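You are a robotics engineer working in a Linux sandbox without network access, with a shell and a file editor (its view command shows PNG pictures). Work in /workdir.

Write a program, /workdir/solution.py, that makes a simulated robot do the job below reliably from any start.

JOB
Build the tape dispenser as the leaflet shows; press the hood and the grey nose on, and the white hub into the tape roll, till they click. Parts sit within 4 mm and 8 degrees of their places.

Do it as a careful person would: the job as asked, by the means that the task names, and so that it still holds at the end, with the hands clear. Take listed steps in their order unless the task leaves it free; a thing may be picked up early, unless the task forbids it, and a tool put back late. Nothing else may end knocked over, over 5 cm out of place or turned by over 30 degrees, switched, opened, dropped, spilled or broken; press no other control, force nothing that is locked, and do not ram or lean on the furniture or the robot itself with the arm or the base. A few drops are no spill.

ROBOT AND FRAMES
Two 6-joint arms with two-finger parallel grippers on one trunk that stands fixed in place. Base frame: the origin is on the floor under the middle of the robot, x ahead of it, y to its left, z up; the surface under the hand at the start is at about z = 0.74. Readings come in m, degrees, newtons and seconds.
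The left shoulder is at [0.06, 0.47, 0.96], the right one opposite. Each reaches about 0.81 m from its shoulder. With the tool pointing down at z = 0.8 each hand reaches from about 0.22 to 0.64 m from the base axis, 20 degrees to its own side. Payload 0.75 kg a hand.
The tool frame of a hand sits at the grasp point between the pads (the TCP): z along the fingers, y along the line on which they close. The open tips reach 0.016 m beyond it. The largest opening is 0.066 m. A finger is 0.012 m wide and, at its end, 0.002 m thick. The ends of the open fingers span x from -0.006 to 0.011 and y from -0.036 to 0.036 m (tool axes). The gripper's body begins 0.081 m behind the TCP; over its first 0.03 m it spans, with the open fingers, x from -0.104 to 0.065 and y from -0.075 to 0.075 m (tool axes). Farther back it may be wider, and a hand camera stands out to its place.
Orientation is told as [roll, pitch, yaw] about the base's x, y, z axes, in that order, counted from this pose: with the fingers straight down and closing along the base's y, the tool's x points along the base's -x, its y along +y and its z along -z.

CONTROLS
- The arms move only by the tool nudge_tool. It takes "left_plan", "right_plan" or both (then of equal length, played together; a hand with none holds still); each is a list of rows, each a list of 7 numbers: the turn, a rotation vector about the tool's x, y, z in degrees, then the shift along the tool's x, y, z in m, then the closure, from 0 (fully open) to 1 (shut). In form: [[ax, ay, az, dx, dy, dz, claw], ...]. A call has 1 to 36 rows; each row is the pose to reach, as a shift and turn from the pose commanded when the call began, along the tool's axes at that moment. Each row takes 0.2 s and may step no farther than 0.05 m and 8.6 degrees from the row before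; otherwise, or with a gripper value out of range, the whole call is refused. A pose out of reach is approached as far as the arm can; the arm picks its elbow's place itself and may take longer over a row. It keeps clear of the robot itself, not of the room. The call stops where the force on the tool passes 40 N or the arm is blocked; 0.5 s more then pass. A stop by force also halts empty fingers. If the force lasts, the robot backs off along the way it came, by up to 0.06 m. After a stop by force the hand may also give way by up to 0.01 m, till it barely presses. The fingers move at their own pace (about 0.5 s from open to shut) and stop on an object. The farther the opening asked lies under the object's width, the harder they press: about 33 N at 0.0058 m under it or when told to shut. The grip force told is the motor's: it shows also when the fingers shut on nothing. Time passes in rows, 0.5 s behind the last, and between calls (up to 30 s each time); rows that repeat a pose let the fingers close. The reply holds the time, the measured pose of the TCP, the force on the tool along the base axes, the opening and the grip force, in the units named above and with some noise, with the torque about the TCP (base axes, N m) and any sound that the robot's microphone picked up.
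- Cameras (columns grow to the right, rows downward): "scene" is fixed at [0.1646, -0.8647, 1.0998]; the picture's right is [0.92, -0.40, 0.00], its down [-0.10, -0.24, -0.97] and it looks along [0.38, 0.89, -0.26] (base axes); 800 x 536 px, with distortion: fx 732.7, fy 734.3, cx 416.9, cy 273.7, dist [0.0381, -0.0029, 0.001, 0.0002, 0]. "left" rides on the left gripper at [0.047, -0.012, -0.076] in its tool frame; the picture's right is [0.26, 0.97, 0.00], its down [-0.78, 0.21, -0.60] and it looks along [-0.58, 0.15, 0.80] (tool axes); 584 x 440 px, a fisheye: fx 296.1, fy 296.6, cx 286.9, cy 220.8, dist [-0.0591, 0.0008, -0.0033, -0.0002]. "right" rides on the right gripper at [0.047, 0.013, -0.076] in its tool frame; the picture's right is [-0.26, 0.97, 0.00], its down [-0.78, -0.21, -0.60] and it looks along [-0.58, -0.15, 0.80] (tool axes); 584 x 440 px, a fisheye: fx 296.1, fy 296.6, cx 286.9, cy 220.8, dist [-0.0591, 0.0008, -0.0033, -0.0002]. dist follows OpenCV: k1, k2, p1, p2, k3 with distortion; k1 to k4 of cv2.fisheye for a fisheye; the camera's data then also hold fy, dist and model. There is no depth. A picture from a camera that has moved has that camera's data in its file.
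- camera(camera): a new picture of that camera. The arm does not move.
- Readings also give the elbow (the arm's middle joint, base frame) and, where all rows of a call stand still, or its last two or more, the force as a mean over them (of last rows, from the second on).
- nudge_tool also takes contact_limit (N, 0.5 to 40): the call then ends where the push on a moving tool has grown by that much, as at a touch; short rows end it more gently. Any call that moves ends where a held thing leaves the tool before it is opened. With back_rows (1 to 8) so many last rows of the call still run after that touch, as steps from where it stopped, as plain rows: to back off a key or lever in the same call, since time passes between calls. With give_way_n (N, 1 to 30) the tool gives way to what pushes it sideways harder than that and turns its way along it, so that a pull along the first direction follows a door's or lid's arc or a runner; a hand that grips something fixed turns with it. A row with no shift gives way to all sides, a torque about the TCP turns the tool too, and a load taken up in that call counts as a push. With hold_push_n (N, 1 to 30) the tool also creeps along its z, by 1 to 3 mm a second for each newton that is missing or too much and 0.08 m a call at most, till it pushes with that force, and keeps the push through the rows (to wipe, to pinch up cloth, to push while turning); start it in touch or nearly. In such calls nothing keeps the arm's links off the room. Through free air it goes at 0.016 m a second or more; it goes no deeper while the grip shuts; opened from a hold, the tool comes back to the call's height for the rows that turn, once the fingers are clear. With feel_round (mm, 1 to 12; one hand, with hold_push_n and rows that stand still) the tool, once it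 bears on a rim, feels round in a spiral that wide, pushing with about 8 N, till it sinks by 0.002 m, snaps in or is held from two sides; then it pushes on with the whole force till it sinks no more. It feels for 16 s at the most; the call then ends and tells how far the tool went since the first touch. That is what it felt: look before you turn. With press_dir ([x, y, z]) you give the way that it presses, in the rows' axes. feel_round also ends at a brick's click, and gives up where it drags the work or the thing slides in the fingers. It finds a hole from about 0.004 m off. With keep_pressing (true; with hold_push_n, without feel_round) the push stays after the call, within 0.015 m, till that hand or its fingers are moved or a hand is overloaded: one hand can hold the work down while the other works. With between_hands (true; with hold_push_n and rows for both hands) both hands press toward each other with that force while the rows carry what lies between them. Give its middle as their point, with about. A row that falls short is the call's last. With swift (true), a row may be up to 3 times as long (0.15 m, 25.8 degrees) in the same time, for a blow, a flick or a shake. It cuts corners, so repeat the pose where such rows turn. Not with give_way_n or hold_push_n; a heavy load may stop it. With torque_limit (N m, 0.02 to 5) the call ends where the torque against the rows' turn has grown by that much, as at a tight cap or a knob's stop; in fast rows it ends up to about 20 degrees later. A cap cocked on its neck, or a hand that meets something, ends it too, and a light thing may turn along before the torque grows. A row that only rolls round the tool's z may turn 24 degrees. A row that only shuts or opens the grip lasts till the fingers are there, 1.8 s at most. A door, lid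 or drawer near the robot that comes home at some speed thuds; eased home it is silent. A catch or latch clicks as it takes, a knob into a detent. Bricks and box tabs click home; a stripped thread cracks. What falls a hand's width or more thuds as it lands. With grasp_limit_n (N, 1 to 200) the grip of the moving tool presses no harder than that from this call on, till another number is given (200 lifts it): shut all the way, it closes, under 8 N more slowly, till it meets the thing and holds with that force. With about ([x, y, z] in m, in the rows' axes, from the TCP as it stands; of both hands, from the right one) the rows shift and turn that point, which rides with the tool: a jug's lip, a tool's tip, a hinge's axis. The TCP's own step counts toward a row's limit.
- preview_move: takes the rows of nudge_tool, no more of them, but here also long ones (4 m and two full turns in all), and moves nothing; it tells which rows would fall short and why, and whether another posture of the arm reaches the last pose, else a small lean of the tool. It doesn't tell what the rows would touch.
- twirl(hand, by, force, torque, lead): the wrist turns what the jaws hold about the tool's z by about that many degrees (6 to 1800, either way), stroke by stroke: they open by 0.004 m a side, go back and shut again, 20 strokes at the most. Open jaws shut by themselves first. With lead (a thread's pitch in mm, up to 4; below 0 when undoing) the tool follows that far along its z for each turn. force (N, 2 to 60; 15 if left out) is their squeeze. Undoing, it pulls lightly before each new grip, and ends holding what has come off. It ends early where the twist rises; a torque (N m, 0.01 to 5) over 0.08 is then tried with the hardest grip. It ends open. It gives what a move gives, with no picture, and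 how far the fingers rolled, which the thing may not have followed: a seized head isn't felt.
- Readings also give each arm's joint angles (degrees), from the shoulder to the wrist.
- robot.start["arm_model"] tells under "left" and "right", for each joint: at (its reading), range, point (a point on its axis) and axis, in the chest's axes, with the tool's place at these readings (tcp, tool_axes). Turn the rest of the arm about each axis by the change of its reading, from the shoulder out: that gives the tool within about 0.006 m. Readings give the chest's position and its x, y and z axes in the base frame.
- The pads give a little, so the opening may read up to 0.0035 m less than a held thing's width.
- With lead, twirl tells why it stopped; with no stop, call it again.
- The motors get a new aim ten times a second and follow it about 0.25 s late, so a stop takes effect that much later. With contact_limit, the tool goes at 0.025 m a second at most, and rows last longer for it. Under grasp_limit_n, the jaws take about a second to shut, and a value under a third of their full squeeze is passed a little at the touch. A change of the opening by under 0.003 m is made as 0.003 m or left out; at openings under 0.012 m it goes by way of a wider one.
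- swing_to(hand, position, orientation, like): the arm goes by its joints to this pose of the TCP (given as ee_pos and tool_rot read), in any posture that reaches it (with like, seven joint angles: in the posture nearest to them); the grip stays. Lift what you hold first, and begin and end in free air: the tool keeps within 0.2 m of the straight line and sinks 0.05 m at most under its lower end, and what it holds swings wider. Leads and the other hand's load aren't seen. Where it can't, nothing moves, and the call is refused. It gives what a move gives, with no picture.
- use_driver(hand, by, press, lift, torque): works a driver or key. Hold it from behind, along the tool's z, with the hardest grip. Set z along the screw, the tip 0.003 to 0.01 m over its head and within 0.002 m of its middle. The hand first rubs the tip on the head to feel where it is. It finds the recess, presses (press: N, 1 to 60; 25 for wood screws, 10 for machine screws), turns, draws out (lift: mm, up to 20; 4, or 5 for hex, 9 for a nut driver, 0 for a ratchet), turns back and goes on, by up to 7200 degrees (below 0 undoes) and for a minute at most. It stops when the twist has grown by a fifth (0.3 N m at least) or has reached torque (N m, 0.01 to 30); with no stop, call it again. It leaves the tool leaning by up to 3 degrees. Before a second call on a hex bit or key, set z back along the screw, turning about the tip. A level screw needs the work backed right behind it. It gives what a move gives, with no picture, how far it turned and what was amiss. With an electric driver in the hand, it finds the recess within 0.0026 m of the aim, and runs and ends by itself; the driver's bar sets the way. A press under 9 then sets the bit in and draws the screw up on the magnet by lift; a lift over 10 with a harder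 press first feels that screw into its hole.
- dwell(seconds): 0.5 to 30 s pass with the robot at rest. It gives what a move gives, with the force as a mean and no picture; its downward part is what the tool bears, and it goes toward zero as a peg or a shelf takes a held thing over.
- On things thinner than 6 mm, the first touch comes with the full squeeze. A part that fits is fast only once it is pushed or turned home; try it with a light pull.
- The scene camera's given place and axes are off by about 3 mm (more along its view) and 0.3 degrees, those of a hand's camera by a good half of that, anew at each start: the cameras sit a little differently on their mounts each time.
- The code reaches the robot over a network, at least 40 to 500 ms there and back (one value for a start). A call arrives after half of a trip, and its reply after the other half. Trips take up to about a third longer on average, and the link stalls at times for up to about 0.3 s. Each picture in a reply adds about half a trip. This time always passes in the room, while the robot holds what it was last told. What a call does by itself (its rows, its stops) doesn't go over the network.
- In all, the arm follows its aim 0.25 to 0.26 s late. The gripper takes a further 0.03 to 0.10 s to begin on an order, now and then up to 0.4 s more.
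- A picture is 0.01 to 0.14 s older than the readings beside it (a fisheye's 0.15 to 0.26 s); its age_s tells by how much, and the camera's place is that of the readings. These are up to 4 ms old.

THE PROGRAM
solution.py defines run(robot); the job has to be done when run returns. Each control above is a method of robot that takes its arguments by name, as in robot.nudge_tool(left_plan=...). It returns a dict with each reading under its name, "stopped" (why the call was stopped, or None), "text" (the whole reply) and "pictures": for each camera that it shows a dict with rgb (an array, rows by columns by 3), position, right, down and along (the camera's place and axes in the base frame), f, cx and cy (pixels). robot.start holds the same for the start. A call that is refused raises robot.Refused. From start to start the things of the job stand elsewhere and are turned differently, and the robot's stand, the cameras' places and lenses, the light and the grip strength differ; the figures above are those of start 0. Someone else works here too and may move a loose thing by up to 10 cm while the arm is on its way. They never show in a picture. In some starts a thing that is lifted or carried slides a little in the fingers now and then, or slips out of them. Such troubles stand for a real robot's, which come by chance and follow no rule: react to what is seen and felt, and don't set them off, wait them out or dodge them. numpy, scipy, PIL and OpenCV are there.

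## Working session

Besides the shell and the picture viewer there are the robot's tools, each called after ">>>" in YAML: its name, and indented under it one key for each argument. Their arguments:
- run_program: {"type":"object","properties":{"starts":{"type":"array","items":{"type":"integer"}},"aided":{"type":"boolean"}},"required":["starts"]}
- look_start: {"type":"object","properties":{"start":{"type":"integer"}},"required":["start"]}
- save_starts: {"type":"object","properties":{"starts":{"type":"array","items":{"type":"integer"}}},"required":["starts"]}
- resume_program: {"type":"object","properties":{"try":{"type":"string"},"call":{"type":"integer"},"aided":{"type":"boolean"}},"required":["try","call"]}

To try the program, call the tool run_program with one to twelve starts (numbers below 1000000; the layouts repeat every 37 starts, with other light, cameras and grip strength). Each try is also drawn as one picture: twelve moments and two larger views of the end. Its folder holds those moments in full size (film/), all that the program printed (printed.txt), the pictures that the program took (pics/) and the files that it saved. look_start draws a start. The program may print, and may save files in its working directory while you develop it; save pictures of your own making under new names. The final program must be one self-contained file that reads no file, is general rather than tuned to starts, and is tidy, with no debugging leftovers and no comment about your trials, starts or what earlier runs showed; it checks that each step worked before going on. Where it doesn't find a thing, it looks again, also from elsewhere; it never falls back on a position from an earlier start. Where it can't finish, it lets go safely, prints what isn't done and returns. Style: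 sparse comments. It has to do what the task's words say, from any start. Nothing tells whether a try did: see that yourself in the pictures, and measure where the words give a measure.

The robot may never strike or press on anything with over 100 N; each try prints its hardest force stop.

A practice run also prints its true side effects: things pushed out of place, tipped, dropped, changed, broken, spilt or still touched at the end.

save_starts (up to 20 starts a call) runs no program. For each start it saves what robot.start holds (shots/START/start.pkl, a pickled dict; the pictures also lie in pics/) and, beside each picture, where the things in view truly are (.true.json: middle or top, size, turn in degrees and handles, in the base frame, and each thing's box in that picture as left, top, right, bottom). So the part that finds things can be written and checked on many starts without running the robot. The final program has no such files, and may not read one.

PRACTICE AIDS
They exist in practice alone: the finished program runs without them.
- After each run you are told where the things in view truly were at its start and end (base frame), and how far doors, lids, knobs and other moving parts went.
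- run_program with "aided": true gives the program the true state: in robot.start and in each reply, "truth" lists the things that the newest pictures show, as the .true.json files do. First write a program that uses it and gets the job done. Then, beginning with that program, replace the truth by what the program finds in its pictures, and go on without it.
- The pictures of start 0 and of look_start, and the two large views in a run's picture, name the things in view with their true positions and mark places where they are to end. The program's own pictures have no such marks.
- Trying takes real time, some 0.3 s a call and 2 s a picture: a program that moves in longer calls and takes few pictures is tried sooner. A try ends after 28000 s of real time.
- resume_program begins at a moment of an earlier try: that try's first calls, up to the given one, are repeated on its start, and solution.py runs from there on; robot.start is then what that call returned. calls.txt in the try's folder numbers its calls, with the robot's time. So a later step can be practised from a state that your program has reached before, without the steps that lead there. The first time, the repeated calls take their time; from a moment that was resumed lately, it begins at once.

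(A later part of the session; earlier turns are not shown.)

```bash
cd /workdir && cat src/f_parts.py src/h_plan.py
```

```text
# ---------------------------------------------------------------- parts and grasps

TIP = np.array([4.2, 0, 16.2]) * MM
FINGER_POINTS = [np.vstack([(P := f.solids[0].surface(3))[P[:, 2] > -8 * MM], f.solids[0].surface(7), f.solids[1].surface(12)]) for f in FINGERS]
BODY_POINTS = np.vstack([s.surface(16) for s in HAND.solids])
QUARTER_X, QUARTER_Y, HALF_X, HALF_Y, HALF_Z = (rot(axis * a * DEG) for axis, a in ((X, 90), (Y, 90), (X, 180), (Y, 180), (Z, 180)))
UPRIGHT = np.eye(3)
LOOKALIKES = [UPRIGHT, QUARTER_X, QUARTER_Y, QUARTER_Y.T, rot(Z * 90 * DEG), HALF_X, HALF_Y]


def finger_points(gap):
    return np.vstack([P + Y * sign * gap / 2 for P, sign in zip(FINGER_POINTS, SIGNS)])


def spins(axis, step):
    return [rot(axis * a * DEG) for a in range(0, 360, step)]


class Grasp:
    """The tool's pose in a part's frame. The finger tips reach so many mm past the spot."""

    def __init__(self, spot, closing, approach, width, past, cost=0.0):
        R = np.array([np.cross(closing, approach), closing, approach]).T
        self.tool = pose((np.array(spot) + approach * past) * MM - R @ TIP, R)
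        self.width = self.least = width * MM
        self.cost, self.turn = cost, None

    def moved_to(self, tool):
        other = copy.copy(self)
        other.tool = tool
        return other

    def askew(self, axis, angle, shape):
        """The same grasp with the hand turned about an axis through the part, so that the pads meet it at an angle."""
        other = self.moved_to(pose(R=rot(axis * angle)) @ self.tool)
        other.width, other.least = np.ptp(shape.points @ other.tool[:3, 1]), self.width
        other.cost, other.turn = self.cost + 2 + (angle / (12 * DEG)) ** 2, axis * angle
        return other

    def opening(self, room=14):
        return min(self.width + room * MM, FULL_GAP)


def across(closing, width, spots, pasts=((6, 0),), cost=0.0, step=10):
    """Grasps on two parallel faces, from all round."""
    first = np.roll(closing, 1)
    return [Grasp(spot, sign * closing, R @ first, width, past, cost + more)
            for spot in spots for past, more in pasts for R in spins(closing, step) for sign in SIGNS]


def by_corners(size, inset, cost):
    """Shallow grasps on a block, with the finger tips only so far inside its nearest edges."""
    return [Grasp(-np.clip(2.5 * approach, -1, 1) * (np.array(size) / 2 - inset), sign * closing, approach, closing @ size, 0, cost)
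            for closing in (X, Y, Z) for approach in (R @ rot(closing * 5 * DEG) @ np.roll(closing, 1) for R in spins(closing, 10)) for sign in SIGNS]


def round_rod(axis, width, spot, past, leans, step):
    """Grasps on a rod, leaning by so many degrees from its axis."""
    first = np.roll(axis, 1)
    return [Grasp(spot, R @ first, -rot(R @ first * lean * DEG) @ axis, width, past, cost) for R in spins(axis, step) for lean, cost in leans]


class Kind:
    """A shape with its grasps, the turns that leave it the same, and the ways in which it can lie."""

    def __init__(self, shape, paint, grasps, same, rests, stands=0, axis=None, load=0.0, plainness=0.45):
        self.shape, self.paint, self.same, self.rests, self.stands, self.axis = shape, paint, same, rests, rests[:stands], axis
        self.load, self.plainness = load, plainness
        self.grasps = [g for g in grasps if shape.distance(apply(g.tool, finger_points(g.width + 4 * MM)), 2 * MM).min() > 0.5 * MM]
        self.middle = (shape.points.min(0) + shape.points.max(0)) / 2
        self.radius = np.linalg.norm(shape.points - self.middle, axis=1).max()

    def lying(self, R, x, y, floor):
        """Its pose with its middle over a place, turned by R and resting on a level floor."""
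        place = np.array([x, y, 0]) - R @ self.middle
        place[2] = floor - (self.shape.points @ R[2]).min()
        return pose(place, R)

    def spun_like(self, T, other):
        """A round part's pose, turned about its axis to be nearest to another."""
        if self.axis is None:
            return T
        a, b = np.roll(self.axis, 1), np.roll(self.axis, 2)
        R = T[:3, :3].T @ other[:3, :3]
        return T @ pose(R=rot(self.axis * np.arctan2(b @ R @ a - a @ R @ b, a @ R @ a + b @ R @ b)))


def kinds():
    either = ((6, 0), (2.5, 0.7))
    axle = round_rod(Z, 5.8, (0, 0, 21), 3.8, [(0, 0), (12, 0.3), (-12, 0.3), (24, 1), (-24, 1)], 20)
    rim = [Grasp(R @ (33, 0, 1.3), sign * Z, -R @ X, 16.6, 6) for R in spins(Z, 10) for sign in SIGNS]
    barrel = [grasp for a in range(40, 141, 10) for depth, more in ((4, 0), (2.3, 0.8))
              for grasp in round_rod(X, 14, (0, 0, 0), (depth - 3.5 * abs(np.cos(a * DEG))) / np.sin(a * DEG), [(a, abs(a - 90) / 60 + more)], 10)]
    return dict(
        base=Kind(BASE, BLUE, [], [UPRIGHT], []),
        weight=Kind(WEIGHT, IRON, across(X, 40, [(0, 0, 9), (0, 0, -9)]) + across(Y, 24, [(0, 0, 9), (0, 0, -9)], cost=0.3)
                    + across(Z, 36, [(0, 0, 0)], cost=0.3) + by_corners((40, 24, 36), 9, 1.5),
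                    [UPRIGHT, HALF_X, HALF_Y, HALF_Z], [(UPRIGHT, 180), (QUARTER_X, 180), (QUARTER_Y, 180)], 2, load=2.6),
        hood=Kind(HOOD, BLUE, across(X, 48, [(0, 0, 14)]) + across(X, 48, [(0, -12, 14), (0, 12, 14)], cost=0.8),
                  [UPRIGHT], [(UPRIGHT, 360)], 1),
        nose=Kind(NOSE, GREY, across(X, 25, [(0, 0, 2)], either) + across(Y, 17, [(0, 0, 2)], either, cost=0.3) + across(Z, 25, [(0, 0, 0)], either, cost=1),
                  [UPRIGHT, HALF_Z], [(QUARTER_X, 360), (UPRIGHT, 180), (QUARTER_Y, 360), (HALF_X, 180)], 2, plainness=0.3),
        roller=Kind(ROLLER, YELLOW, barrel, [R @ flip for R in spins(X, 10) for flip in (UPRIGHT, HALF_Z)], [(UPRIGHT, 180)], axis=X),
        plate=Kind(PLATE, BLUE, across(X, 6, [(0, 0, 14)]) + across(X, 6, [(0, y, 12) for y in (-14, 14)], cost=0.4)
                   + across(X, 6, [(0, y, 0) for y in (-26, 26)], cost=1.2), [UPRIGHT, HALF_Z], [(QUARTER_Y, 360)]),
        hub=Kind(HUB, WHITE, axle, spins(Z, 20), [], axis=Z),
        roll=Kind(ROLL, TAPE, [], spins(Z, 20), [(UPRIGHT, 1)], axis=Z),
        wheel=Kind(WHEEL, WHITE, axle + rim, spins(Z, 10), [], axis=Z, load=0.8))


class Part:
    """Its pose in the work frame is None while unknown. Its grip is its pose in the tool that holds it."""

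    def __init__(self, name, kind, place=None):
        self.name, self.kind, self.shape, self.pose = name, kind, kind.shape, place
        self.grip = self.grasp = self.seat = None
        self.sure, self.clicked, self.pushes, self.failed = place is not None, False, 0, []

    @property
    def middle(self):
        return apply(self.pose, self.kind.middle)


class Seat:
    """A part's place on its host. The part comes from above, over the last mm of depth with so many mm of play.
    It may be left to drop the very last mm."""

    def __init__(self, host, place, depth, play, clicks=False, drop=0):
        self.host, self.place, self.depth, self.play, self.clicks, self.drop = host, place, depth * MM, play * MM, clicks, drop * MM

    def goals(self, part):
        return [self.host.pose @ self.place @ pose(R=R) for R in part.kind.same]

    def home(self, part, place):
        """The pose in this seat that is most like another."""
        return part.kind.spun_like(min(self.goals(part), key=lambda T: -np.trace(T[:3, :3].T @ place[:3, :3])), place)

    def miss(self, part, place):
        home = self.home(part, place)
        return difference(place, home, apply(home, part.kind.middle))

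    def holds(self, part, place):
        """Whether the part lies in here at that pose, though it may have yet to click."""
        miss, room = self.miss(part, place), 0.6 * self.depth if self.clicks and not part.clicked else 3 * MM
        return np.hypot(*miss[:2]) < 3 * MM and abs(miss[2]) < room and np.linalg.norm(miss[3:]) < 6 * DEG


# ---------------------------------------------------------------- planning

SAFE = 0.02
HARDEST = 16
PARKED = {"left": pose((0.27, 0.47, 1.02), DOWN), "right": pose((0.27, -0.47, 1.02), DOWN)}


def arm_room(arm, q, things, cloud):
    """The room around the forearm and the points that ride with the tool."""
    tool = arm.tool_at(q)
    places = apply(arm.to_work, arm.chain.links(q)[1])
    bones = np.vstack([np.linspace(places[2], places[3], 9), np.linspace(places[3], tool[:3, 3], 7)[:2]])
    return min(nearest(apply(tool, cloud), things, SAFE), nearest(bones, things, SAFE + 0.04) - 0.04)


class Planner:
    def __init__(self, bench):
        self.bench, self.rng = bench, np.random.default_rng(0)

    def obstacles(self, arm, *without):
        return self.bench.things(*without) + self.bench.clutter(arm)

    def cloud(self, arm):
        load = [apply(arm.held.grip, arm.held.shape.edges[::6, :3])] if arm.held else []
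        return np.vstack([BODY_POINTS, finger_points(arm.gap)[::3], *load])

    def path(self, arm, goal):
        """Joint angles to pass on the way to others: straight if that is clear, else over the top."""
        things, cloud, start = self.obstacles(arm), self.cloud(arm), arm.q
        ends = [(arm.tool_at(q)[:3, 3], arm_room(arm, q, things, cloud)) for q in (start, goal)]
        tried = []
        for lift, fold in ((0, 0), (5, 0), (10, 0), (16, 0), (14, 0.6), (24, 0.3), (30, 0.7), (45, 0.7)):
            raised = np.array([0, -lift * (1 + fold), lift * fold * 1.2, 0, 0, 0]) * DEG
            points = [start + raised, goal + raised, goal] if lift else [goal]
            worst = 0.0
            for a, b in zip([start, *points], points):
                for q in np.linspace(a, b, 2 + int(np.abs((b - a) * [1, 1, 0.8, 0.4, 0.4, 0.25]).sum() / (2.5 * DEG)))[1:]:
                    here = arm.tool_at(q)[:3, 3]
                    need = min(SAFE, *(room - MM + 0.25 * np.linalg.norm(here - end) for end, room in ends))
                    worst = min(worst, arm_room(arm, q, things, cloud) - need + 1e-6)
                    if worst < -0.015:
                        break
            if worst == 0:
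                return points
            tried.append((worst, -lift, points))
        worst, _, points = max(tried, key=lambda t: t[:2])
        if worst < -0.012:
            raise Trouble(f"there is no clear way for the {arm.side} arm")
        return points

    def travel(self, arm, T, speed=0.18, gap=None):
        goal = arm.solve(T)
        if not arm.chain.slack(goal) > DEG:
            raise Trouble(f"the {arm.side} arm can't reach that far")
        arm.anchor()
        for q in self.path(arm, goal):
            arm.follow([q], speed, gap=gap)

    def park(self, arm):
        place = arm.to_work @ PARKED[arm.side]
        if np.linalg.norm(arm.tool[:3, 3] - place[:3, 3]) > 0.06:
            self.travel(arm, place, 0.22)

    def make_room(self, arm):
        for other in self.bench.arms:
            if other is not arm:
                self.park(other)

    def is_clear(self, arm):
        return arm_room(arm, arm.q, self.obstacles(arm), self.cloud(arm)) > 0.6 * SAFE

    def opening(self, part, grasp, tool, margins):
        """How far the fingers can be open at a part: by one of so many mm more than its width."""
        def merit(margin):
            return nearest(apply(tool, finger_points(grasp.opening(margin))), self.bench.things(part), 3 * MM) + 0.3 * margin * MM

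        return grasp.opening(max(margins, key=merit))

    def route(self, part, goals):
        """Legs of: arm, grasp, how the part is left, and where."""
        for ease, askew in ((1, False),) if part.grip is not None else ((0, False), (1, False), (0, True), (1, True)):
            route = Route(self.bench, part, goals, ease, askew)
            if route.legs:
                trace(part.name, 'route %.1f' % route.cost, ease, [(a.side, round(g.width * 1e3), g.turn is not None, h, round(np.degrees(np.arccos(-(T @ g.tool)[2, 2])))) for a, g, h, T in route.legs])  # DEV
                return route.legs
        raise NoRoute(f"the {part.name} is out of reach")

    def aside(self, arm):
        """A free place on the board at which the arm can put its part down as it is."""
        part = arm.held
        spots, rooms = self.bench.free_spots(part)
        spots, turned = spots[rooms > min(0.012, rooms.max() - MM)], (arm.tool @ part.grip)[:3, :3]
        places = np.array([part.kind.lying(R @ turned, *spot[:2], 0) for spot in spots for R in spins(Z, 30)])
        costs = arm.strain(places @ inv(part.grip), 1)
        if not np.isfinite(costs.min()):
            raise Trouble(f"there is no place for the {part.name}")
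        return places[costs.argmin()]

    def poke(self, part):
        """An arm and a pose of its tool, with the shut fingers on the middle of the part's top."""
        top = apply(part.pose, Z * (1 - cast(Z, -Z[None], [(part.shape, HERE)])[0][0]))
        leans = [(0, UPRIGHT)] + [(a, rot(R @ X * a * DEG)) for a in (10, 20, 30, 40, 50) for R in spins(Z, 30)]
        tilts, turns = (np.array(v) for v in zip(*((a, lean @ R @ DOWN) for a, lean in leans for R in spins(Z, 30))))
        tips = np.array([(-0.8, 0, 16.2), (4.2, 0, 16.3), (9.2, 0, 16.2)]) * MM
        tools = np.array([pose(top - R @ tips[(tips @ R[2]).argmin()], R) for R in turns])
        costs = np.array([arm.strain(tools) + (tilts / 25) ** 2 for arm in self.bench.arms])
        for a, k in zip(*np.unravel_index(np.argsort(costs, axis=None)[:150], costs.shape)):
            arm, tool, things = self.bench.arms[a], shifted(tools[k], Z * 4 * MM), self.bench.things() + self.bench.furniture
            if costs[a, k] < HARDEST and nearest(apply(tool, finger_points(0)), things, SAFE) > 3 * MM:
                if arm_room(arm, arm.solve(tool), things, BODY_POINTS) > 0.7 * SAFE:
                    return arm, tools[k]
        raise Trouble(f"no hand can press on the {part.name}")

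    def first_clear(self, arm, tools, costs):
        things, cloud = self.obstacles(arm), self.cloud(arm)
        for k in np.argsort(costs)[:60]:
            if np.isfinite(costs[k]) and arm_room(arm, arm.solve(tools[k]), things, cloud) > 0.9 * SAFE:
                return k
        return None

    def viewpoint(self, arm, target, distance, direction):
        """A clear pose of the tool from which its camera sees the target about along a direction, or None."""
        leans = [(0, 0)] + [(a, b) for a in (12, 24, 36, 48) for b in range(0, 360, 45)]
        direction, first = unit(direction), unit(np.cross(direction, Y + 0.01 * X))
        sights = [rot(rot(direction * bearing * DEG) @ first * lean * DEG) @ direction for lean, bearing in leans]
        tools = np.vstack([camera_poses(target - along * distance, along) for along in sights]) @ inv(arm.mount)
        costs = np.repeat([(lean / 25) ** 2 for lean, _ in leans], len(tools) // len(leans)) + arm.strain(tools)
        k = self.first_clear(arm, tools, costs + 0.3 * np.nan_to_num(np.abs(arm.solve(tools) - arm.q).sum(1)))
        return None if k is None else tools[k]

    def lookout(self, arm, places, wanted):
        """The clear pose of the tool that shows most of the wanted places on the table, and how much."""
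        lens, offset = arm.lens, self.rng.uniform(-35, 35, 3) * (1, 1, 0)
        eyes = (np.array([(x, y, 250) for x in (-190, -120, -50, 20) for y in range(-360, 330, 70)]) + offset) * MM
        cameras = np.vstack([camera_poses(eye, unit(unit((eye - arm.shoulder) * (1, 1, 0)) * 0.3 - Z)) for eye in eyes])
        strain = arm.strain(cameras @ inv(arm.mount))
        cameras, strain = cameras[strain < 2], strain[strain < 2]
        lens.pose, lens.hiding = HERE, fingers(FULL_GAP, inv(arm.mount))
        grid = np.mgrid[:lens.size[1]:4, :lens.size[0]:4][::-1].transpose(1, 2, 0).astype(float)
        free = np.zeros(grid.shape[:2], np.float32)
        free[lens.covers(grid)] = lens.meets(grid[lens.covers(grid)], [])[2] == ANY
        seen_from = (places - cameras[:, None, :3, 3]) @ cameras[:, :3, :3]
        uv = lens.project(seen_from)
        shown = lens.sample(uv / 4, cv2.erode(free, np.ones((7, 7)))) * lens.covers(uv, 20) * lens.sharpness(np.linalg.norm(seen_from, axis=2))
        gains = shown @ wanted
        k = self.first_clear(arm, cameras @ inv(arm.mount), -gains / (1 + 0.1 * strain))
        return (None, 0.0) if k is None else (cameras[k] @ inv(arm.mount), gains[k])


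def camera_poses(eye, along):
    """Poses of a hand's camera, all round its line of sight, which passes a little above the finger tips."""
    right = unit(np.cross(along, Y + 0.01 * X))
    camera = pose(eye, np.array([right, np.cross(along, right), along]).T)
    return np.array([camera @ pose(R=R @ rot(X * -8 * DEG)) for R in spins(Z, 20)])


def way_out(tool):
    """The direction in which open fingers come to a part and leave it: between back and up."""
    up = Z - tool[:3, 1] * tool[2, 1]
    return unit(up - tool[:3, 2])


class Route:
    """The cheapest chain of holds that brings a part to one of its goals: at once, by setting it down, or by a hand-over.
    With an ease of 1 it makes do with less room."""

    def __init__(self, bench, part, goals, ease=0, askew=False):
        self.bench, self.part, self.ease, arms = bench, part, ease, bench.arms
        self.checked, self.things = {}, bench.things(part) + bench.furniture
        self.cost, self.legs = np.inf, []
        holder = next((arm for arm in arms if arm.held is part), None)
        self.set_grasps(part.kind.grasps + ([part.grasp.moved_to(inv(part.grip))] if holder else self.turned_grasps() if askew else []))
        own = np.array([grasp.cost for _, grasp in self.holds])
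        special = np.tile(np.arange(len(self.grasps)) >= len(part.kind.grasps), len(arms))
        if holder:
            first = np.where(special & [arm is holder for arm, _ in self.holds], 0.0, np.inf)
        else:
            first = self.verified(np.array([part.pose]), 2.5 * MM)[0] + own
            first += [4 * sum(arm is a and np.abs(grasp.tool - g.tool).max() < 0.3 for a, g in part.failed) for arm, grasp in self.holds]
        if np.isfinite(first.min()):
            square = np.array([grasp.turn is None for _, grasp in self.holds])
            last = self.verified(np.array(goals), 0.8 * MM, square) + np.tile(self.poor_sight(np.array(goals)), len(arms))
            if np.isfinite(last.min()):
                self.search(first, last, goals, np.where(special, np.inf, own))

    def set_grasps(self, grasps):
        self.grasps, self.tools = grasps, np.array([grasp.tool for grasp in grasps])
        self.holds = [(arm, grasp) for arm in self.bench.arms for grasp in grasps]

    def turned_grasps(self):
        """Grasps that meet a part askew, for one that can't be reached squarely."""
        place, shape = self.part.pose, self.part.shape
        self.set_grasps([g.askew(place[2, :3], a * DEG, shape) for g in self.part.kind.grasps for a in (-33, -24, -16, -8, 8, 16, 24, 33)
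                         if abs(place[2, :3] @ g.tool[:3, 1]) < 0.45 and place[2, :3] @ g.tool[:3, 2] < -0.3])
        able = (self.strains(np.array([place]))[0].reshape(len(self.bench.arms), -1) < HARDEST).any(0)
        return [g for g, ok in zip(self.grasps, able) if ok and shape.distance(apply(g.tool, finger_points(g.opening(8))), 2 * MM).min() > MM]

    def poor_sight(self, goals):
        """A camera that looks straight down tells best how the part stands over its seat."""
        sight = (goals[:, None, 2, :3] * (self.tools[:, :3, :3] @ unit([-47, 0, 86]))).sum(-1)
        return 1.5 * (1 + sight)

    def strains(self, places, rise=0.035):
        """The cost of each hold with the part at each place."""
        tools = places[:, None] @ self.tools
        raised = tools.copy()
        raised[..., 2, 3] += rise
        tips = tools[..., 2, 3] + tools[..., 2, :3] @ TIP - np.abs(tools[..., 2, 1]) * np.array([g.opening(8) for g in self.grasps]) / 2
        under = np.where(tips < np.array([apply(T, self.part.shape.points)[:, 2].min() for T in places])[:, None] - 8 * MM, np.inf, 0)
        return np.hstack([np.maximum(arm.strain(tools, self.ease), arm.strain(raised, self.ease)) + (under if rise else 0) for arm in self.bench.arms])

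    def tightness(self, place, h, least):
        """The cost of having little room for a hold; infinite with less than the least."""
        arm, grasp = self.holds[h]
        tool = place @ grasp.tool
        key = (arm.side, least, round(grasp.width, 4), (np.rint(tool[:3] * (300, 300, 300, 2000)) + 0.0).tobytes())
        if key not in self.checked:
            cloud = np.vstack([finger_points(grasp.opening(9 if least > MM else 3)), finger_points(grasp.width)[::2]])
            rooms, least, body = [np.inf, np.inf], least - self.ease * MM, (6 - 2.5 * self.ease) * MM
            for back in (0, 0.015, 0.04):
                T = shifted(tool, way_out(tool) * back)
                q = arm.solve(T)
                rooms[0] = min(rooms[0], nearest(apply(T, cloud), self.things, 8 * MM))
                rooms[1] = min(rooms[1], arm_room(arm, q, self.things, BODY_POINTS) if rooms[0] > least and np.isfinite(q[1]) else 0)
                if rooms[1] < body:
                    break
            self.checked[key] = np.inf if rooms[1] < body else 2 * (1 - (rooms[0] - least) / (8 * MM - least)) ** 3 + (2 - 2 * rooms[1] / SAFE) ** 2
        return self.checked[key]

    def verified(self, places, least, allowed=True):
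        costs = np.where(allowed, self.strains(places), np.inf)
        for s, h in np.argwhere(costs < HARDEST):
            costs[s, h] += self.tightness(places[s], h, least)
        return np.where(costs < HARDEST, costs, np.inf)

    def set_down_places(self):
        kind, chosen = self.part.kind, []
        spots, rooms = self.bench.free_spots(self.part)
        reaches = [np.linalg.norm(spots - arm.shoulder, axis=1) for arm in self.bench.arms]
        for reach in (*reaches, np.maximum(*reaches)):
            merit = np.where(rooms > 0.012, 5 * rooms - np.abs(reach - 0.5) - 0.2 * np.linalg.norm(spots - self.part.pose[:3, 3], axis=1), -np.inf)
            chosen += peaks(merit, spots, 0.07, 2)
        return [kind.lying(about_z(a * DEG) @ R @ same, *spots[k, :2], 0) for k in set(chosen) for R, period in kind.stands
                for same in kind.same for a in range(0, period, 15)]

    def hand_over_places(self):
        rng = np.random.default_rng(0)
        middles = apply(self.bench.arms[0].to_work, rng.uniform((0.33, -0.1, 0.87), (0.47, 0.1, 0.96), (700, 3)))
        return [pose(p, R) for p, R in zip(middles, Rotation.from_quat(rng.normal(size=(700, 4))).as_matrix())]

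    def hands_agree(self, h1, h2):
        g1, g2 = self.holds[h1][1], self.holds[h2][1]
        cloud = apply(inv(g1.tool) @ g2.tool, np.vstack([BODY_POINTS, finger_points(g2.opening())]))
        return nearest(cloud, fingers(g1.opening(8)), 0.01) > 0.008 and nearest(cloud, [(HAND, HERE)], 0.03) > 0.025

    def search(self, first, last, goals, own):
        closing = last.min(0)
        if (first + closing).min() < 5:
            h = (first + closing).argmin()
            self.cost, self.legs = (first + closing)[h], [(*self.holds[h], "seat", goals[last[:, h].argmin()])]
            return
        places = {"board": self.set_down_places(), "air": self.hand_over_places() if self.part.kind.radius > 0.04 else []}
        costs = {how: self.strains(np.array(P), 0.035 * (how == "board")) for how, P in places.items() if P}
        side = np.array([arm.side for arm, _ in self.holds])
        tips, along = (np.tile(v, (len(self.bench.arms), 1)) for v in (self.tools[:, :3, :3] @ TIP + self.tools[:, :3, 3], self.tools[:, :3, 2]))
        pair = None if "air" not in costs else np.where((side[:, None] != side) & (along @ along.T < 0.3) & (np.linalg.norm(tips[:, None] - tips, axis=2) > 0.025), 1 + along @ along.T, np.inf)
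        paid = set()
        for _ in range(300):
            levels, links = [first], []
            for _ in range(2):
                level, link = self.transfers(levels[-1], costs, pair, closing)
                levels, links = levels + [level + own], links + [link]
            n, h = np.unravel_index((levels + closing).argmin(), (3, len(first)))
            total, legs, sound = levels[n][h] + closing[h], [(*self.holds[h], "seat", goals[last[:, h].argmin()])], True
            if not np.isfinite(total):
                return
            for link in links[:n][::-1]:
                how, s, before = link[h]
                for k in (before, h):
                    if (how, s, k) not in paid:
                        paid.add((how, s, k))
                        extra = self.tightness(places[how][s], k, 2.5 * MM)
                        costs[how][s, k] += extra
                        sound &= extra < 1
                if how == "air" and not self.hands_agree(before, h):
                    pair[before, h], sound = np.inf, False
                h, legs = before, [(*self.holds[before], how, places[how][s])] + legs
            if sound:
                self.cost, self.legs = total, legs
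                return

    @staticmethod
    def transfers(level, costs, pair, closing):
        """The cost of getting to each hold by one more change of grip, and how."""
        best, link = np.full(len(level), np.inf), {}
        for how, C in costs.items():
            if how == "board":
                givers = (level + C).argmin(1)
                options = [(givers, (level + C).min(1)[:, None] + C + 3)]
            else:
                promising = {*np.argsort(level)[:6], *np.argsort(level + (pair + closing).min(1))[:8]}
                options = [(np.full(len(C), h), level[h] + C[:, h, None] + C + pair[h] + 4) for h in promising if np.isfinite(level[h])]
            for givers, table in options:
                stations, values = table.argmin(0), table.min(0)
                for h in np.flatnonzero(values < best):
                    best[h], link[h] = values[h], (how, stations[h], givers[stations[h]])
        return best, link
```

```bash
cd /workdir && cat src/g_bench.py src/b_models.py
```

```text
# ---------------------------------------------------------------- the bench: where things are

GOOD_FIT = 0.45
GROUND = [(TABLE_TOP, HERE), (BOARD, HERE), (HOLDERS, HERE)]


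def peaks(scores, places, apart, count):
    """Indices of the best scores whose places lie apart."""
    chosen, scores = [], np.array(scores, float)
    while len(chosen) < count and np.isfinite(scores.max()):
        chosen.append(scores.argmax())
        scores[np.linalg.norm(places - places[chosen[-1]], axis=1) < apart] = -np.inf
    return chosen


def nearest(P, things, within):
    """The least distance from points to the things, up to a limit."""
    best = within
    for shape, T in things:
        local = apply(inv(T), P)
        local = local[np.all((local > shape.low - best) & (local < shape.high + best), axis=1)]
        if len(local):
            best = min(best, shape.distance(local, max(best, MM)).min())
    return best


def floor_at(P):
    return np.where(BOARD.solids[0].distance(np.c_[P[:, :2], np.full(len(P), -4 * MM)]) < 0, 0, TABLE_LEVEL)


def hover_height(shape, T):
    """How far the shape is above the board and the table."""
    P = apply(T, np.vstack([shape.points, shape.edges[::2, :3]]))
    return np.minimum(BOARD.solids[0].distance(P), P[:, 2] - TABLE_LEVEL).min()


def resting(kind, R, place):
    T = kind.lying(R, *place[:2], 0)
    for _ in range(3):
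        T = shifted(T, -Z * hover_height(kind.shape, T))
    return T


def leans_at(place, radius):
    """The turns by which a thing may lean at a place, as it lies over the board's edge."""
    beyond = np.abs(place[:2] - (-0.04, 0)) - (0.14, 0.32)
    k = beyond.argmax()
    outward = np.eye(3)[k] * np.sign(place[k])
    return [UPRIGHT] + [rot(np.cross(Z, outward) * np.arcsin(min(0.45, 7.5 * MM / radius)))] * int(-6 * MM < beyond[k] < radius)


def seam_clarity(T, views):
    """How plainly the views show the line between the nose's cap and its socket, from 0 to 1."""
    z, along = np.arange(-1.5, 8.6, 0.25), np.linspace(-0.7, 0.7, 11)[:, None]
    total, weights = 0.0, 0.3
    for view, out in itertools.product(views, (X, -X, Y, -Y)):
        P = apply(T, ((out + along * np.cross(Z, out)) * (12.5, 8.5, 0) + z[:, None, None] * Z) * MM)
        uv, sight = view.pixels(P), view.pose[:3, 3] - P[20, 5]
        facing = unit(sight) @ T[:3, :3] @ out
        if facing > 0.3 and view.covers(uv).all() and (view.meets(uv[20], [])[2] == ANY).all():
            profile = tints(view.sample(uv))[..., 0].mean(1)
            ripple = np.abs(profile - gaussian_filter1d(profile, 4))[14:27].max()
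            weight = facing * min(1.0, view.focal[0] / np.linalg.norm(sight) / 2000) ** 2
            total, weights = total + weight * ripple ** 2 / (ripple ** 2 + 0.02 ** 2), weights + weight
    return total / weights


def level(T, height=0.0):
    return pose(np.r_[T[:2, 3], height], about_z(np.arctan2(T[1, 0], T[0, 0])))


class Bench:
    def __init__(self, robot):
        self.robot, self.kinds = robot, kinds()
        k = self.kinds
        self.weights, self.hood, self.nose = [Part("weight", k["weight"]) for _ in range(2)], Part("hood", k["hood"]), Part("nose", k["nose"])
        self.roller = Part("roller", k["roller"], at(-120, -65.3, 11))
        self.plates = [Part("side plate", k["plate"], at(x, 220, 43)) for x in (34, -14)]
        self.hub, self.roll = Part("hub", k["hub"], at(-115, 70, 29)), Part("tape roll", k["roll"], at(-115, 210, 30))
        self.base, self.wheel, self.roll.sure = Part("base", k["base"], HERE), Part("hub with the roll", k["wheel"]), False
        self.parts = [self.base, *self.weights, self.hood, self.nose, self.roller, *self.plates, self.hub, self.roll]
        self.built, self.leaflet, self.arms, self.furniture = [self.base], None, [], []
        self.scene = None
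        self.marks = painted_points(self.things(), -Z, (-210, -350, 0), (130, 350, 0), 30)

    def things(self, *without):
        """All that is known to stand on the table, beginning with what is built."""
        parts = self.built + [p for p in self.parts if p not in self.built]
        return [(p.shape, p.pose) for p in parts if p.pose is not None and p.grip is None and p not in without] + GROUND

    def clutter(self, but=None):
        """What may be in the way of a view or a hand, besides the things."""
        found = list(self.furniture)
        for arm in self.arms:
            if arm is not but:
                found += [(HAND, arm.tool), *fingers(arm.gap, arm.tool)] + ([(arm.held.shape, arm.tool @ arm.held.grip)] if arm.held else [])
        return found

    def find_board(self, scene):
        """The work frame in the robot's frame, or None."""
        poses = flat_poses((330, 680, 10), (-250, 260, 10), (-20, 21, 4), 749)
        scene.pose = scene.told
        for k in peaks(scene.colour_match(*self.marks, poses), poses[:, :3, 3], 0.03, 3):
            scene.pose = inv(poses[k]) @ scene.told
            scene.set_balance(self.things())
            fit = Fit([scene], self.things(), [], spread((12, 12, 2), (0.3, 0.3, 3)), np.zeros(3), rounds=4)
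            if fit.quality > GOOD_FIT:
                scene.pose = inv(fit.move) @ scene.pose
                return level(poses[k] @ fit.move, poses[k][2, 3])
        return None

    def find_leaflet(self, views):
        marks = painted_points([(LEAFLET, HERE)], X, (0, -210, 0), (0, 20, 100), 50)
        poses = flat_poses((90, 300, 8), (-250, 260, 8), (-30, 31, 5), -9)
        fits = []
        for k in peaks(sum(v.colour_match(*marks, poses) for v in views), poses[:, :3, 3], 0.025, 5):
            fit = Fit(views, [(LEAFLET, poses[k])], self.things(), spread(12 * ON_A_LEVEL[:3], 5 * ON_A_LEVEL[3:]), apply(poses[k], -0.1 * Y), rounds=4)
            fits.append((fit.quality, k, fit.move @ poses[k]))
            if fit.quality > 0.62:
                break
        quality, _, place = max(fits)
        if quality > GOOD_FIT:
            self.leaflet = place
            self.furniture.append((LEAFLET_STAND, place))

    def locate(self, arm, view):
        """Finds from the things in a hand's picture where its camera truly is. Tells whether it could."""
        things, others, tcp = self.things(), self.clutter(arm), arm.tool[:3, 3]
        view.set_balance(things)
        guess, doubt = view.pose, 3 * arm.tool_doubt() + spread(1, 0.2)
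        fit = Fit([view], things, others, doubt, tcp, rounds=4 if doubt[3, 3] > DEG ** 2 else 3, loose=len(self.built))
        if fit.quality < 0.55:
            draws = np.random.default_rng(0).multivariate_normal(np.zeros(6), doubt + spread(4, 1), 1500)
            moves = np.array([motion(step, tcp) for step in draws])
            view.pose = inv(moves[view.colour_match(*self.marks, moves).argmax()]) @ guess
            second = Fit([view], things, others, spread(5, 1.5), tcp, rounds=4, loose=len(self.built))
            fit, view.pose = (second, view.pose) if second.quality > fit.quality + 0.08 else (fit, guess)
        view.located = fit.quality > GOOD_FIT and fit.count > 60
        if view.located:
            view.pose = inv(fit.move) @ view.pose
            view.set_balance(things)
            for part in self.built:
                part.pose = level(fit.slide) @ part.pose
            arm.learn(view.pose @ inv(arm.mount), fit.cov + spread(0.15, 0.04))
            arm.balance = view.balance
        view.others, view.fit = others, fit
        return view.located

    def look(self, arm):
        view = arm.picture()
        self.locate(arm, view)
        return view

    def look_on(self):
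        """A new picture of the scene camera."""
        view = View(self.robot.camera(camera="scene")["pictures"]["scene"])
        view.pose, view.balance, view.others = self.scene.pose, self.scene.balance, self.clutter()
        view.pose = inv(Fit([view], self.things(), view.others, spread(2, 0.3), np.zeros(3)).move) @ view.pose
        return view

    def align_camera(self, arm, views):
        """Corrects the camera's place on the hand by where the open fingers show."""
        if not views:
            return
        poses = [v.pose for v in views]
        for view in views:
            view.pose, view.hiding = arm.told_mount, []
        fit = Fit(views, fingers(FULL_GAP), [], spread(1.8, 0.18), arm.told_mount[:3, 3])
        if fit.quality > 0.3:
            arm.mount = inv(fit.move) @ arm.told_mount
        for view, T in zip(views, poses):
            view.pose, view.hiding = T, fingers(FULL_GAP, inv(arm.mount))

    def fit_part(self, part, place, views, cov, rounds=3):
        fit = Fit(views, [(part.shape, place)], self.things(part) + self.furniture, cov, apply(place, part.kind.middle), step=2.5, rounds=rounds)
        fit.pose = part.kind.spun_like(fit.move @ place, place)
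        return fit

    def fit_grip(self, arm, view, shift, turn):
        """Measures how the held part sits in the fingers: within so many mm and degrees as before, or slid. Gives the fit's quality."""
        part, tool = arm.held, view.pose @ inv(arm.mount)
        axes, place, view.hiding = np.kron(np.eye(2), tool[:3, :3]), tool @ part.grip, view.hiding[:2]
        fit, slid = (Fit([view], [(part.shape, place)], self.things() + view.others, axes @ cov @ axes.T, apply(tool, TIP), 2.5, rounds)
                     for cov, rounds in ((spread(shift, turn), 3), (spread((4, 1, 4), (2, 12, 2)), 4)))
        fit = slid if slid.quality > fit.quality + 0.06 and slid.quality * slid.count > 1.1 * fit.quality * fit.count else fit
        trace('  grip', round(fit.quality, 2), fit.count, 'SLID' * (fit is slid), fmt(difference(inv(tool) @ fit.move @ place, part.grip, TIP)), 'loc', round(view.fit.quality, 2), 'gap', arm.gap)  # DEV
        if fit.quality > 0.3:
            part.grip = part.kind.spun_like(inv(tool) @ fit.move @ place, part.grip)
        view.hiding = view.hiding + [(part.shape, inv(arm.mount) @ part.grip)]
        return fit.quality

    def lay_flat(self, part, fit, views):
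        """Fits again on the level floor, if the part lies on it."""
        kind, R, middle = part.kind, fit.pose[:3, :3], apply(fit.pose, part.kind.middle)
        up = R @ (np.sign(R[2]) * (np.abs(R[2]) == np.abs(R[2]).max()))
        flat = resting(kind, rot(unit(np.cross(up, Z)) * angle_between(up, Z)) @ R, middle)
        props = [thing for thing in self.things(part) if thing[0] not in (BOARD, TABLE_TOP)]
        may_lean = len(leans_at(middle, kind.radius)) > 1 or nearest(apply(fit.pose, part.shape.edges[:, :3]), props, 2 * MM) < 2 * MM
        if angle_between(up, Z) > (7 if may_lean else 16) * DEG or abs(apply(flat, kind.middle)[2] - middle[2]) > 4 * MM:
            return fit
        second = self.fit_part(part, flat, views, spread((2, 2, 0.5), 3 * ON_A_LEVEL[3:]), 2)
        return second if second.quality > fit.quality - (0.035 if may_lean else 0.25) else fit

    def clearance(self, part, place):
        """How far the part would be from all other things."""
        return nearest(apply(place, np.vstack([part.shape.points, part.shape.edges[::2, :3]])), self.things(part), 0.03)

    def dropped(self, part, place):
        """The part's pose, let straight down till it touches."""
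        for _ in range(25):
            room = self.clearance(part, place)
            if room < 0.2 * MM:
                break
            place = shifted(place, -Z * room)
        return place

    def free_spots(self, part):
        """Places on the board where the part can stand, with the room round each."""
        spots = np.array([(x, y, 0) for x in range(-150, 90, 15) for y in range(-290, 300, 15)]) * MM
        ring = np.c_[circle(2 * part.kind.radius, sides=12), np.full(12, 4 * MM)]
        things = [thing for thing in self.things(part) + self.furniture if thing[0] not in (BOARD, TABLE_TOP)]
        spots = spots[np.all(np.abs(spots[:, :2] - (-0.04, 0)) < np.array([0.135, 0.315]) - part.kind.radius, axis=1)]
        return spots, np.array([nearest(np.vstack([spot + ring, spot + ring * (0.4, 0.4, 1)]), things, 0.04) for spot in spots])

    def floor_grid(self, step):
        """Places on the table, so many mm apart, and the number of their rows."""
        xs, ys = np.arange(-244, 200, step) * MM, np.arange(-450, 420, step) * MM
        return np.stack(np.meshgrid(xs, ys, [0], indexing="ij"), -1).reshape(-1, 3), len(xs)

    def sight(self, view, P):
        """How well a view shows each of some places on the table, from 0 to 1."""
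        uv = view.pixels(P)
        distance, inside = np.linalg.norm(P - view.pose[:3, 3], axis=1), view.covers(uv, 20)
        inside[inside] = view.meets(uv[inside], self.things() + view.others)[0] > distance[inside] - 0.03
        return inside * view.sharpness(distance)

    def suspects(self, part, views, count):
        """Places at which several views show something of the part's colour that is not yet known."""
        P, rows = self.floor_grid(4)
        thick = np.ptp(part.shape.points, axis=0).min()
        P[:, 2] = floor_at(P) + 0.55 * min(thick, 0.026)
        total, weight = np.zeros(len(P)), np.full(len(P), 0.3)
        for view in views:
            bare, odd, tint = view.strangeness(self.things(part) + view.others)
            uv = view.pixels(P)
            seen = view.sample((uv - 1) / 3, bare) * view.covers(uv, 8)
            like = view.sample((uv - 1) / 3, (odd * looks_like(tint, part.kind.paint)).astype(np.float32))
            total, weight = total + seen * np.sqrt(like), weight + seen
        score = cv2.GaussianBlur(((total / weight) ** 2).reshape(rows, -1), (0, 0), part.kind.radius / (14 * MM)).ravel()
        return [P[k] for k in peaks(np.where(score > 0.15, score, -np.inf), P, 1.4 * part.kind.radius, count)]

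    def identify(self, part, place, views, likely=()):
        """The best fit of the part near a place, over the ways in which it can lie. None if the views don't show the place."""
        kind, things = part.kind, self.things(part) + self.furniture
        views = [v for v in views if v.covers(v.pixels(place), 8) and v.meets(v.pixels(place[None]), v.others)[2][0] == ANY]
        views = sorted(views, key=lambda v: np.linalg.norm(v.pose[:3, 3] - place) / v.focal[0])[:4]
        if not views:
            return None

        def unrest(*more):
            return sum(v.unrest(place, 1.25 * kind.radius, [*more, *things]) for v in views)

        def best(guesses, cov, rounds, count):
            fits = [self.fit_part(part, T, views, cov, rounds) for T in guesses]
            for fit in fits:
                fit.gain = 1 - unrest((part.shape, fit.pose)) / bare
                fit.score = fit.quality + fit.gain - min(0.3, 30 * max(0, abs(self.clearance(part, fit.pose)) - 1.5 * MM))
                fit.score += 0.5 * seam_clarity(fit.pose, views) if part is self.nose else 0
            return sorted(fits, key=lambda f: -f.score)[:count]

        bare = unrest() + 1e-6
        guesses = [resting(kind, lean @ about_z(a * DEG) @ R, place) for R, period in kind.rests for a in range(0, period, 30)
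                   for lean in leans_at(place, kind.radius)]
        guesses += [T for T in likely if np.linalg.norm(apply(T, kind.middle) - place) < 0.04]
        fits = best(guesses, spread((5, 5, 2), (5, 5, 10)), 1, 5)
        fits = best([f.pose for f in fits], spread(3, 6), 3, 1)
        x, y, _ = apply(fits[0].pose, kind.middle)
        turned = [resting(kind, fits[0].pose[:3, :3] @ R, np.array([x, y, 0])) for R in LOOKALIKES]
        fit = max(fits + best(turned, spread(2.5, 5), 3, 1), key=lambda f: f.score)
        flat = self.lay_flat(part, fit, views)
        flat.gain, flat.score = fit.gain, fit.score
        return flat


# ---------------------------------------------------------------- the things, in mm
# The work frame has its origin on the board under the middle of the dispenser's base.

ANY, HIDDEN, BLUE, WOOD, BROWN, TABLE, WHITE, TAPE, YELLOW, IRON, GREY, CAP, BLACK = range(13)
# Lowest and highest tint of each paint, counted from the board's wood.
TINTS = np.array([[(-9, -9, -9), (9, 9, 9)], [(-9, -9, -9), (9, 9, 9)],
                  [(-2, 0.5, -0.45), (0.3, 3, -0.08)], [(-1, -0.12, -0.05), (0.7, 0.2, 0.04)],
                  [(-1.8, -0.4, -0.1), (0.1, 0.2, 0.04)], [(-0.9, 0.25, -0.08), (0.7, 0.55, 0.03)],
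                  [(-0.7, 0.1, -0.08), (0.9, 0.55, 0.03)], [(-0.9, -0.25, -0.03), (0.7, 0.4, 0.15)],
                  [(-1, -1.2, 0.12), (0.6, -0.2, 0.5)], [(-1.9, 0.05, -0.2), (-0.25, 0.85, 0.02)],
                  [(-1.9, 0.12, -0.1), (0.4, 0.6, 0.03)], [(-1.5, 0.12, -0.1), (0.4, 0.6, 0.03)],
                  [(-2.6, 0.05, -0.12), (-0.3, 0.6, 0.06)]])
TINT_DOUBT = np.array([0.35, 0.15, 0.08])
WOOD_TINT = np.array([5.0, -0.5, 0.06])
HERE = np.eye(4)
SIDEWAYS = pose(R=np.array([Y, Z, X]).T)
SIGNS = (1, -1)


def at(x, y, z, R=None):
    return pose(np.array([x, y, z]) * MM, R)


def box(xs, ys, zs, paint=HIDDEN):
    return Hull(list(itertools.product(xs, ys, zs)), paint)


TABLE_LEVEL = -9 * MM
TABLE_TOP = Shape(box((-250, 900), (-1500, 1500), (-60, -9), TABLE))
BOARD = Shape(block(280, 640, -9, 0, WOOD, -40, spacing=2))
HOLDERS = Shape(
    *[block(7.6, 13.9, 0, 5.8, BROWN, a * 38, b * 90.25) for a in SIGNS for b in SIGNS],
    *[block(21.5, 7.6, 0, 5.8, BROWN, a * 31.05, b * 101) for a in SIGNS for b in SIGNS],
    block(57.8, 104.6, 0, 6.7, BROWN, 30, -220, holes=[rectangle(42.7, 26.6, 30, y) for y in (-190, -250)]),
    block(57.8, 104.6, 0, 2, BROWN, 30, -220),
    block(84.8, 99.8, 0, 14, BROWN, 10, 220),
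    block(16.5, 8.5, 0, 6.8, BROWN, -120, -150),
    Prism(circle(103.8, -115, 210), 0, 26.7, BROWN, holes=[circle(80, -115, 210)]),
    block(29, 29, 0, 21, BROWN, -115, 70),
    block(7.7, 25.6, 0, 3.7, BROWN, -120, -65),
    *[block(3.6, 4, 0, 13.7, BROWN, -120 + a * 17.5, -65 + b * 5.25) for a in SIGNS for b in SIGNS])
BASE = Shape(block(66, 192, 0, 6, BLUE),
             block(66, 192, 6, 22, BLUE, holes=[rectangle(7, 81.3, x, 42) for x in (-19, 19)]
                   + [rectangle(41.7, 25.6, 0, y) for y in (-38, -70)]))
WEIGHT = Shape(block(40, 24, -18, 18, IRON, bevel=1))
FORK = [(16 + y, z) for y, z in mirrored([(8, 26), (8, 42), (5.1, 42), (3.1, 37.4), (3.1, 32)])]
HOOD = Shape(block(48, 64, 0, 22, BLUE, holes=[rectangle(42, 58)], bevel=(0, 0, 2)), block(48, 64, 22, 26, BLUE, bevel=(0, 2, 2)),
             block(18, 10, 26, 37.8, BLUE, 0, -18, bevel=(0, 1, 1)),
             *[Prism(FORK, x - 2, x + 2, BLUE, frame=SIDEWAYS) for x in (-17, 17)])
NOSE = Shape(block(25, 17, -12.5, 3.5, GREY, holes=[rectangle(19, 11)], bevel=(0, 1, 1)), block(25, 17, 3.5, 12.5, CAP, bevel=(1, 1.5, 1.5)))
ROLLER = Shape(Prism(circle(14, sides=20), -13, 13, YELLOW, frame=SIDEWAYS, bevel=(0.7, 0.7, 0)),
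               Prism(circle(4.5, sides=16), -21, 21, GREY, frame=SIDEWAYS))
PLATE = Shape(Prism(mirrored([(40, -41), (40, -1), (16, 41), (7, 41), (3.75, 36), (3.75, 25)]), -3, 3, BLUE, frame=SIDEWAYS))
HUB = Shape(Prism(circle(81), 7, 9.6, WHITE), Prism(circle(76), -2, 7, WHITE), Prism(circle(72), -7, -2, WHITE),
            Prism(circle(13.7, sides=20), -14.5, 14.5, WHITE), Prism(circle(5.8, sides=16), -27, 27, WHITE))
ROLL = Shape(Prism(circle(94), -7, 7, TAPE, holes=[circle(76.2)]))
WHEEL = Shape(*HUB.solids, *ROLL.solids)
LEANING = pose(R=rot(Y * 30 * DEG)) @ SIDEWAYS
LEAFLET = Shape(block(420, 300, 0, 3, WHITE, 0, 156, frame=LEANING, spacing=2),
                block(184, 63.5, -0.1, 0, BLUE, -101, 52, frame=LEANING, spacing=2))
LEAFLET_STAND = Shape(Hull([(x, y, z) for x, z in ((1, 0), (200, 0), (156, 267)) for y in (-210, 210)], HIDDEN))
NEIGHBOURS = Shape(*[box((30, 500), (sign * 430, sign * 900), (-9, 50)) for sign in SIGNS])
PLATFORM = Shape(box((-300, 180), (-620, 620), (600, 845)), *[box((-30, 130), (y - 70, y + 70), (845, 1000)) for y in (-470, 470)])


def finger(sign):
    tip = [(x, sign * y, z) for z, xs, ys in ((16.2, (-0.8, 9.2), (0, 1.3)), (-34, (-18.8, 18.8), (4.9, 24.7))) for x in xs for y in ys]
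    profile = (-21, -33), (21, -33), (28, -39), (32, -46), (32, -53), (28, -60), (-27, -50), (-27, -58), (-21, -80), (21, -80)
    knuckle = [(x, sign * y, z) for x, z in profile for y in (4.1 - (z + 34) * 0.04, 28)]
    return Shape(Hull(tip, BLACK, with_edges=True), Hull(knuckle, HIDDEN))


FINGERS = [finger(sign) for sign in SIGNS]
HAND = Shape(box((-20, 20), (-62, 62), (-81, -62)), box((-20, 20), (-76, 76), (-107, -81)), box((-34, 34), (-76, 76), (-108, -100)),
             Hull([(x, y, z) for x, z in ((20, -79), (54, -69), (65, -80), (56, -93), (20, -91)) for y in (-24, 24)], HIDDEN),
             box((-36, 22), (-32, 32), (-200, -107)),
             Hull([(x, y, z) for x, z in ((-36, -106), (-104, -93), (-119, -114), (-76, -138), (-36, -127)) for y in (-24, 24)], HIDDEN))
HAND_CORNERS = np.vstack([HAND.solids[k].points for k in (1, 3, 5)])


def fingers(gap, tool=HERE):
    return [(shape, tool @ pose(Y * sign * gap / 2)) for shape, sign in zip(FINGERS, SIGNS)]
```

```bash
cd /workdir && cat tmp/calls.py && cat tmp/rec.py tmp/p_job.py && ls runs | tail -20 && for r in runs/015_*; do echo $r $(grep -c TROUBLE $r/trace.txt); done
```

```text
"""calls.py RUN a b | stops : summary of calls"""
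from dev import *
D=pickle.load(open(glob.glob(f'../runs/{sys.argv[1]}')[0]+'/log.pkl','rb')); L=D['log']
sel=[i for i,l in enumerate(L) if l[2].get('stopped')] if sys.argv[2]=='stops' else range(int(sys.argv[2])-1,int(sys.argv[3]))
for i in sel:
    n,k,r=L[i]
    if n=='camera': print(i+1,'camera',k['camera']); continue
    side='left' if 'left_plan' in k or k.get('hand')=='left' else 'right'; plan=k.get(side+'_plan')
    print(i+1,n[:5],side[0],plan and len(plan),plan and np.array(plan[-1])*[1,1,1,1e3,1e3,1e3,1],'q',np.array(r[side+'_joint angles'])[[0,1,3,4,5,6]].round(1),'F',r[side+'_contact_force'],'z %.4f'%r[side+'_ee_pos'][2],'gap',r[side+'_finger_gap'],r.get('heard',''),str(r['stopped'] or '')[:int(sys.argv[4]) if len(sys.argv)>4 else 60])
import pickle, time, traceback, sys
class Recorder:
    def __init__(self, robot):
        self.robot, self.start, self.log, self.Refused = robot, robot.start, [], robot.Refused
    def __getattr__(self, name):
        def call(**kw):
            r = getattr(self.robot, name)(**kw)
            self.log.append((name, kw, {k: ({c: {a: b for a, b in p.items() if a != 'rgb'} for c, p in v.items()} if k == 'pictures' else v) for k, v in r.items()}))
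            return r
        return call
    def count(self): return '#%d/p%d'%(len(self.log),sum(l[0]=='camera' for l in self.log))
    def save(self, **more):
        st = {k: ({c: {a: b for a, b in p.items() if a != 'rgb'} for c, p in v.items()} if k == 'pictures' else v) for k, v in self.start.items()}
        pickle.dump(dict(start=st, log=self.log, **more), open('log.pkl', 'wb'))
np.set_printoptions(precision=2, suppress=True, linewidth=170)
def fmt(s): return np.r_[np.asarray(s)[:3]*1e3,np.degrees(np.asarray(s)[3:])]

MOVES=[]; REC=[]
def trace(*a): print(REC[0].count() if REC else '',*a)
def dev_run(robot, body):
    import sys
    robot=Recorder(robot); REC[:]=[robot]; out=sys.stdout; sys.stdout=open('trace.txt','w') if type(robot.robot).__name__!='Replay' else out
    try: body(robot)
    except Exception: traceback.print_exc(file=sys.stdout)
    finally:
        robot.save(moves=MOVES)
        if sys.stdout is not out:
            sys.stdout.close(); sys.stdout=out; print('\n'.join(l[:110] for l in open('trace.txt').read().split('\n') if l and not l.startswith('#'))[-420:])
plain_run=run
def run(robot): dev_run(robot,plain_run)
009_start4
010_start4
011_start1
011_start19
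012_start4
013_start10
013_start30
013_start4
014_start0
014_start10
014_start16
014_start23
015_start0
015_start1
015_start13
015_start16
015_start23
015_start26
015_start28
015_start6
runs/015_start0 10
runs/015_start1 11
runs/015_start13 2
runs/015_start16 20
runs/015_start23 11
runs/015_start26 14
runs/015_start28 3
runs/015_start6 0
```

```bash
cd /workdir && cat tmp/seem2.py tmp/fr.py | head -80; python3 tmp/calls.py 015_start16 30 50
```

```text
from dev import *
out=[]
for d in sorted(glob.glob('../runs/01[234]*')):
    D=pickle.load(open(d+'/log.pkl','rb')); st=D['start']; ch={s:Chain(st['arm_model'][s],st['chest position']) for s in('left','right')}; q={s:ch[s].solve(read_pose(st,s)) for s in ch}
    for i,(n,k,r) in enumerate(D['log']):
        if n=='camera': continue
        s='left' if 'left_plan' in k or k.get('hand')=='left' else 'right'; c=ch[s]; a=q[s]; b=q[s]=c.solve(read_pose(r,s))
        if n!='nudge_tool' or 'hold_push_n' in k or not np.isfinite(a+b).all(): continue
        way=(b>a).astype(int); stop=bool(r['stopped'])
        if not stop and (way[1]==way[2] or np.abs(b-a)[1:3].min()<0.4*DEG): continue
        if stop: way[1:3]=(0,1) if np.array(k[s+'_plan'])[-1,3:6]@c.tool(a)[2,:3]>0 else (1,0)
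        f=max(np.linalg.norm(np.linalg.lstsq(c.jacobian(p)[:3].T,FRICTION[way,JOINTS],rcond=None)[0]) for p in np.linspace(a,b,5))
        out.append((way[1],stop,0.02<r[s+'_finger_gap']<0.041 and k[s+'_plan'][-1][6]==1,round(f),d[-10:],i+1))
for w in(0,1):
  for load in(False,True):
    for stop in(False,True):
        print('lift' if w==0 else 'lower','weight' if load else 'light','STOP' if stop else 'ok',sorted(o[3] for o in out if o[:3]==(w,stop,load))[::1 if stop else -1][:40])
from dev import *
def load(d):
    D=pickle.load(open(d+'/log.pkl','rb')); st=D['start']; ch={s:Chain(st['arm_model'][s],st['chest position']) for s in('left','right')}; R=[]
    for m in D['moves']:
        if not m['free'] or m['adrift']: continue
        s=m['side']; c=ch[s]
        for n,k,r in D['log']:
            if n=='nudge_tool' and s+'_plan' in k and np.abs(c.tool(m['q'])[:3,3]-r[s+'_ee_pos']).max()<1e-5:
                R.append(dict(m,c=c,F=np.array(r[s+'_contact_force']),M=np.array(r[s+'_ft_torque']))); break
    return R
if __name__=='__main__':
  for d in sorted(glob.glob('../runs/'+sys.argv[1])):
    R=load(d)
    for side in('left','right'):
      S=[m for m in R if m['side']==side and m['held']!='weight']
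      if len(S)<25: continue
      for lam in(1e-4,0.02,0.04,0.06):
        A=[];B=[]
        for m in S:
            J=m['c'].jacobian(m['q'])[:3]; K=np.linalg.solve(J@J.T+lam**2*np.eye(3),J); sg=1-2*m['way']; T,pl,ax=m['c'].links(m['q']); r=np.hypot(*(pl[3]-pl[0])[:2])
            A.append(np.c_[(K*sg)[:,:5],K[:,1]*sg[1]*(r-0.55),K[:,1:3],K[:,1]*(r-0.55)]); B.append(m['F'])
        A=np.vstack(A);B=np.concatenate(B); co=np.linalg.lstsq(A,B,rcond=None)[0]
        print(d[-12:],side,len(S),lam,co,'rms %.2f of %.2f'%(np.std(B-A@co),B.std()))Traceback (most recent call last):
  File "/workdir/tmp/calls.py", line 3, in <module>
    D=pickle.load(open(glob.glob(f'../runs/{sys.argv[1]}')[0]+'/log.pkl','rb')); L=D['log']
                       ~~~~~~~~~~~~~~~~~~~~~~~~~~~~~~~~~~~^^^
IndexError: list index out of range
```

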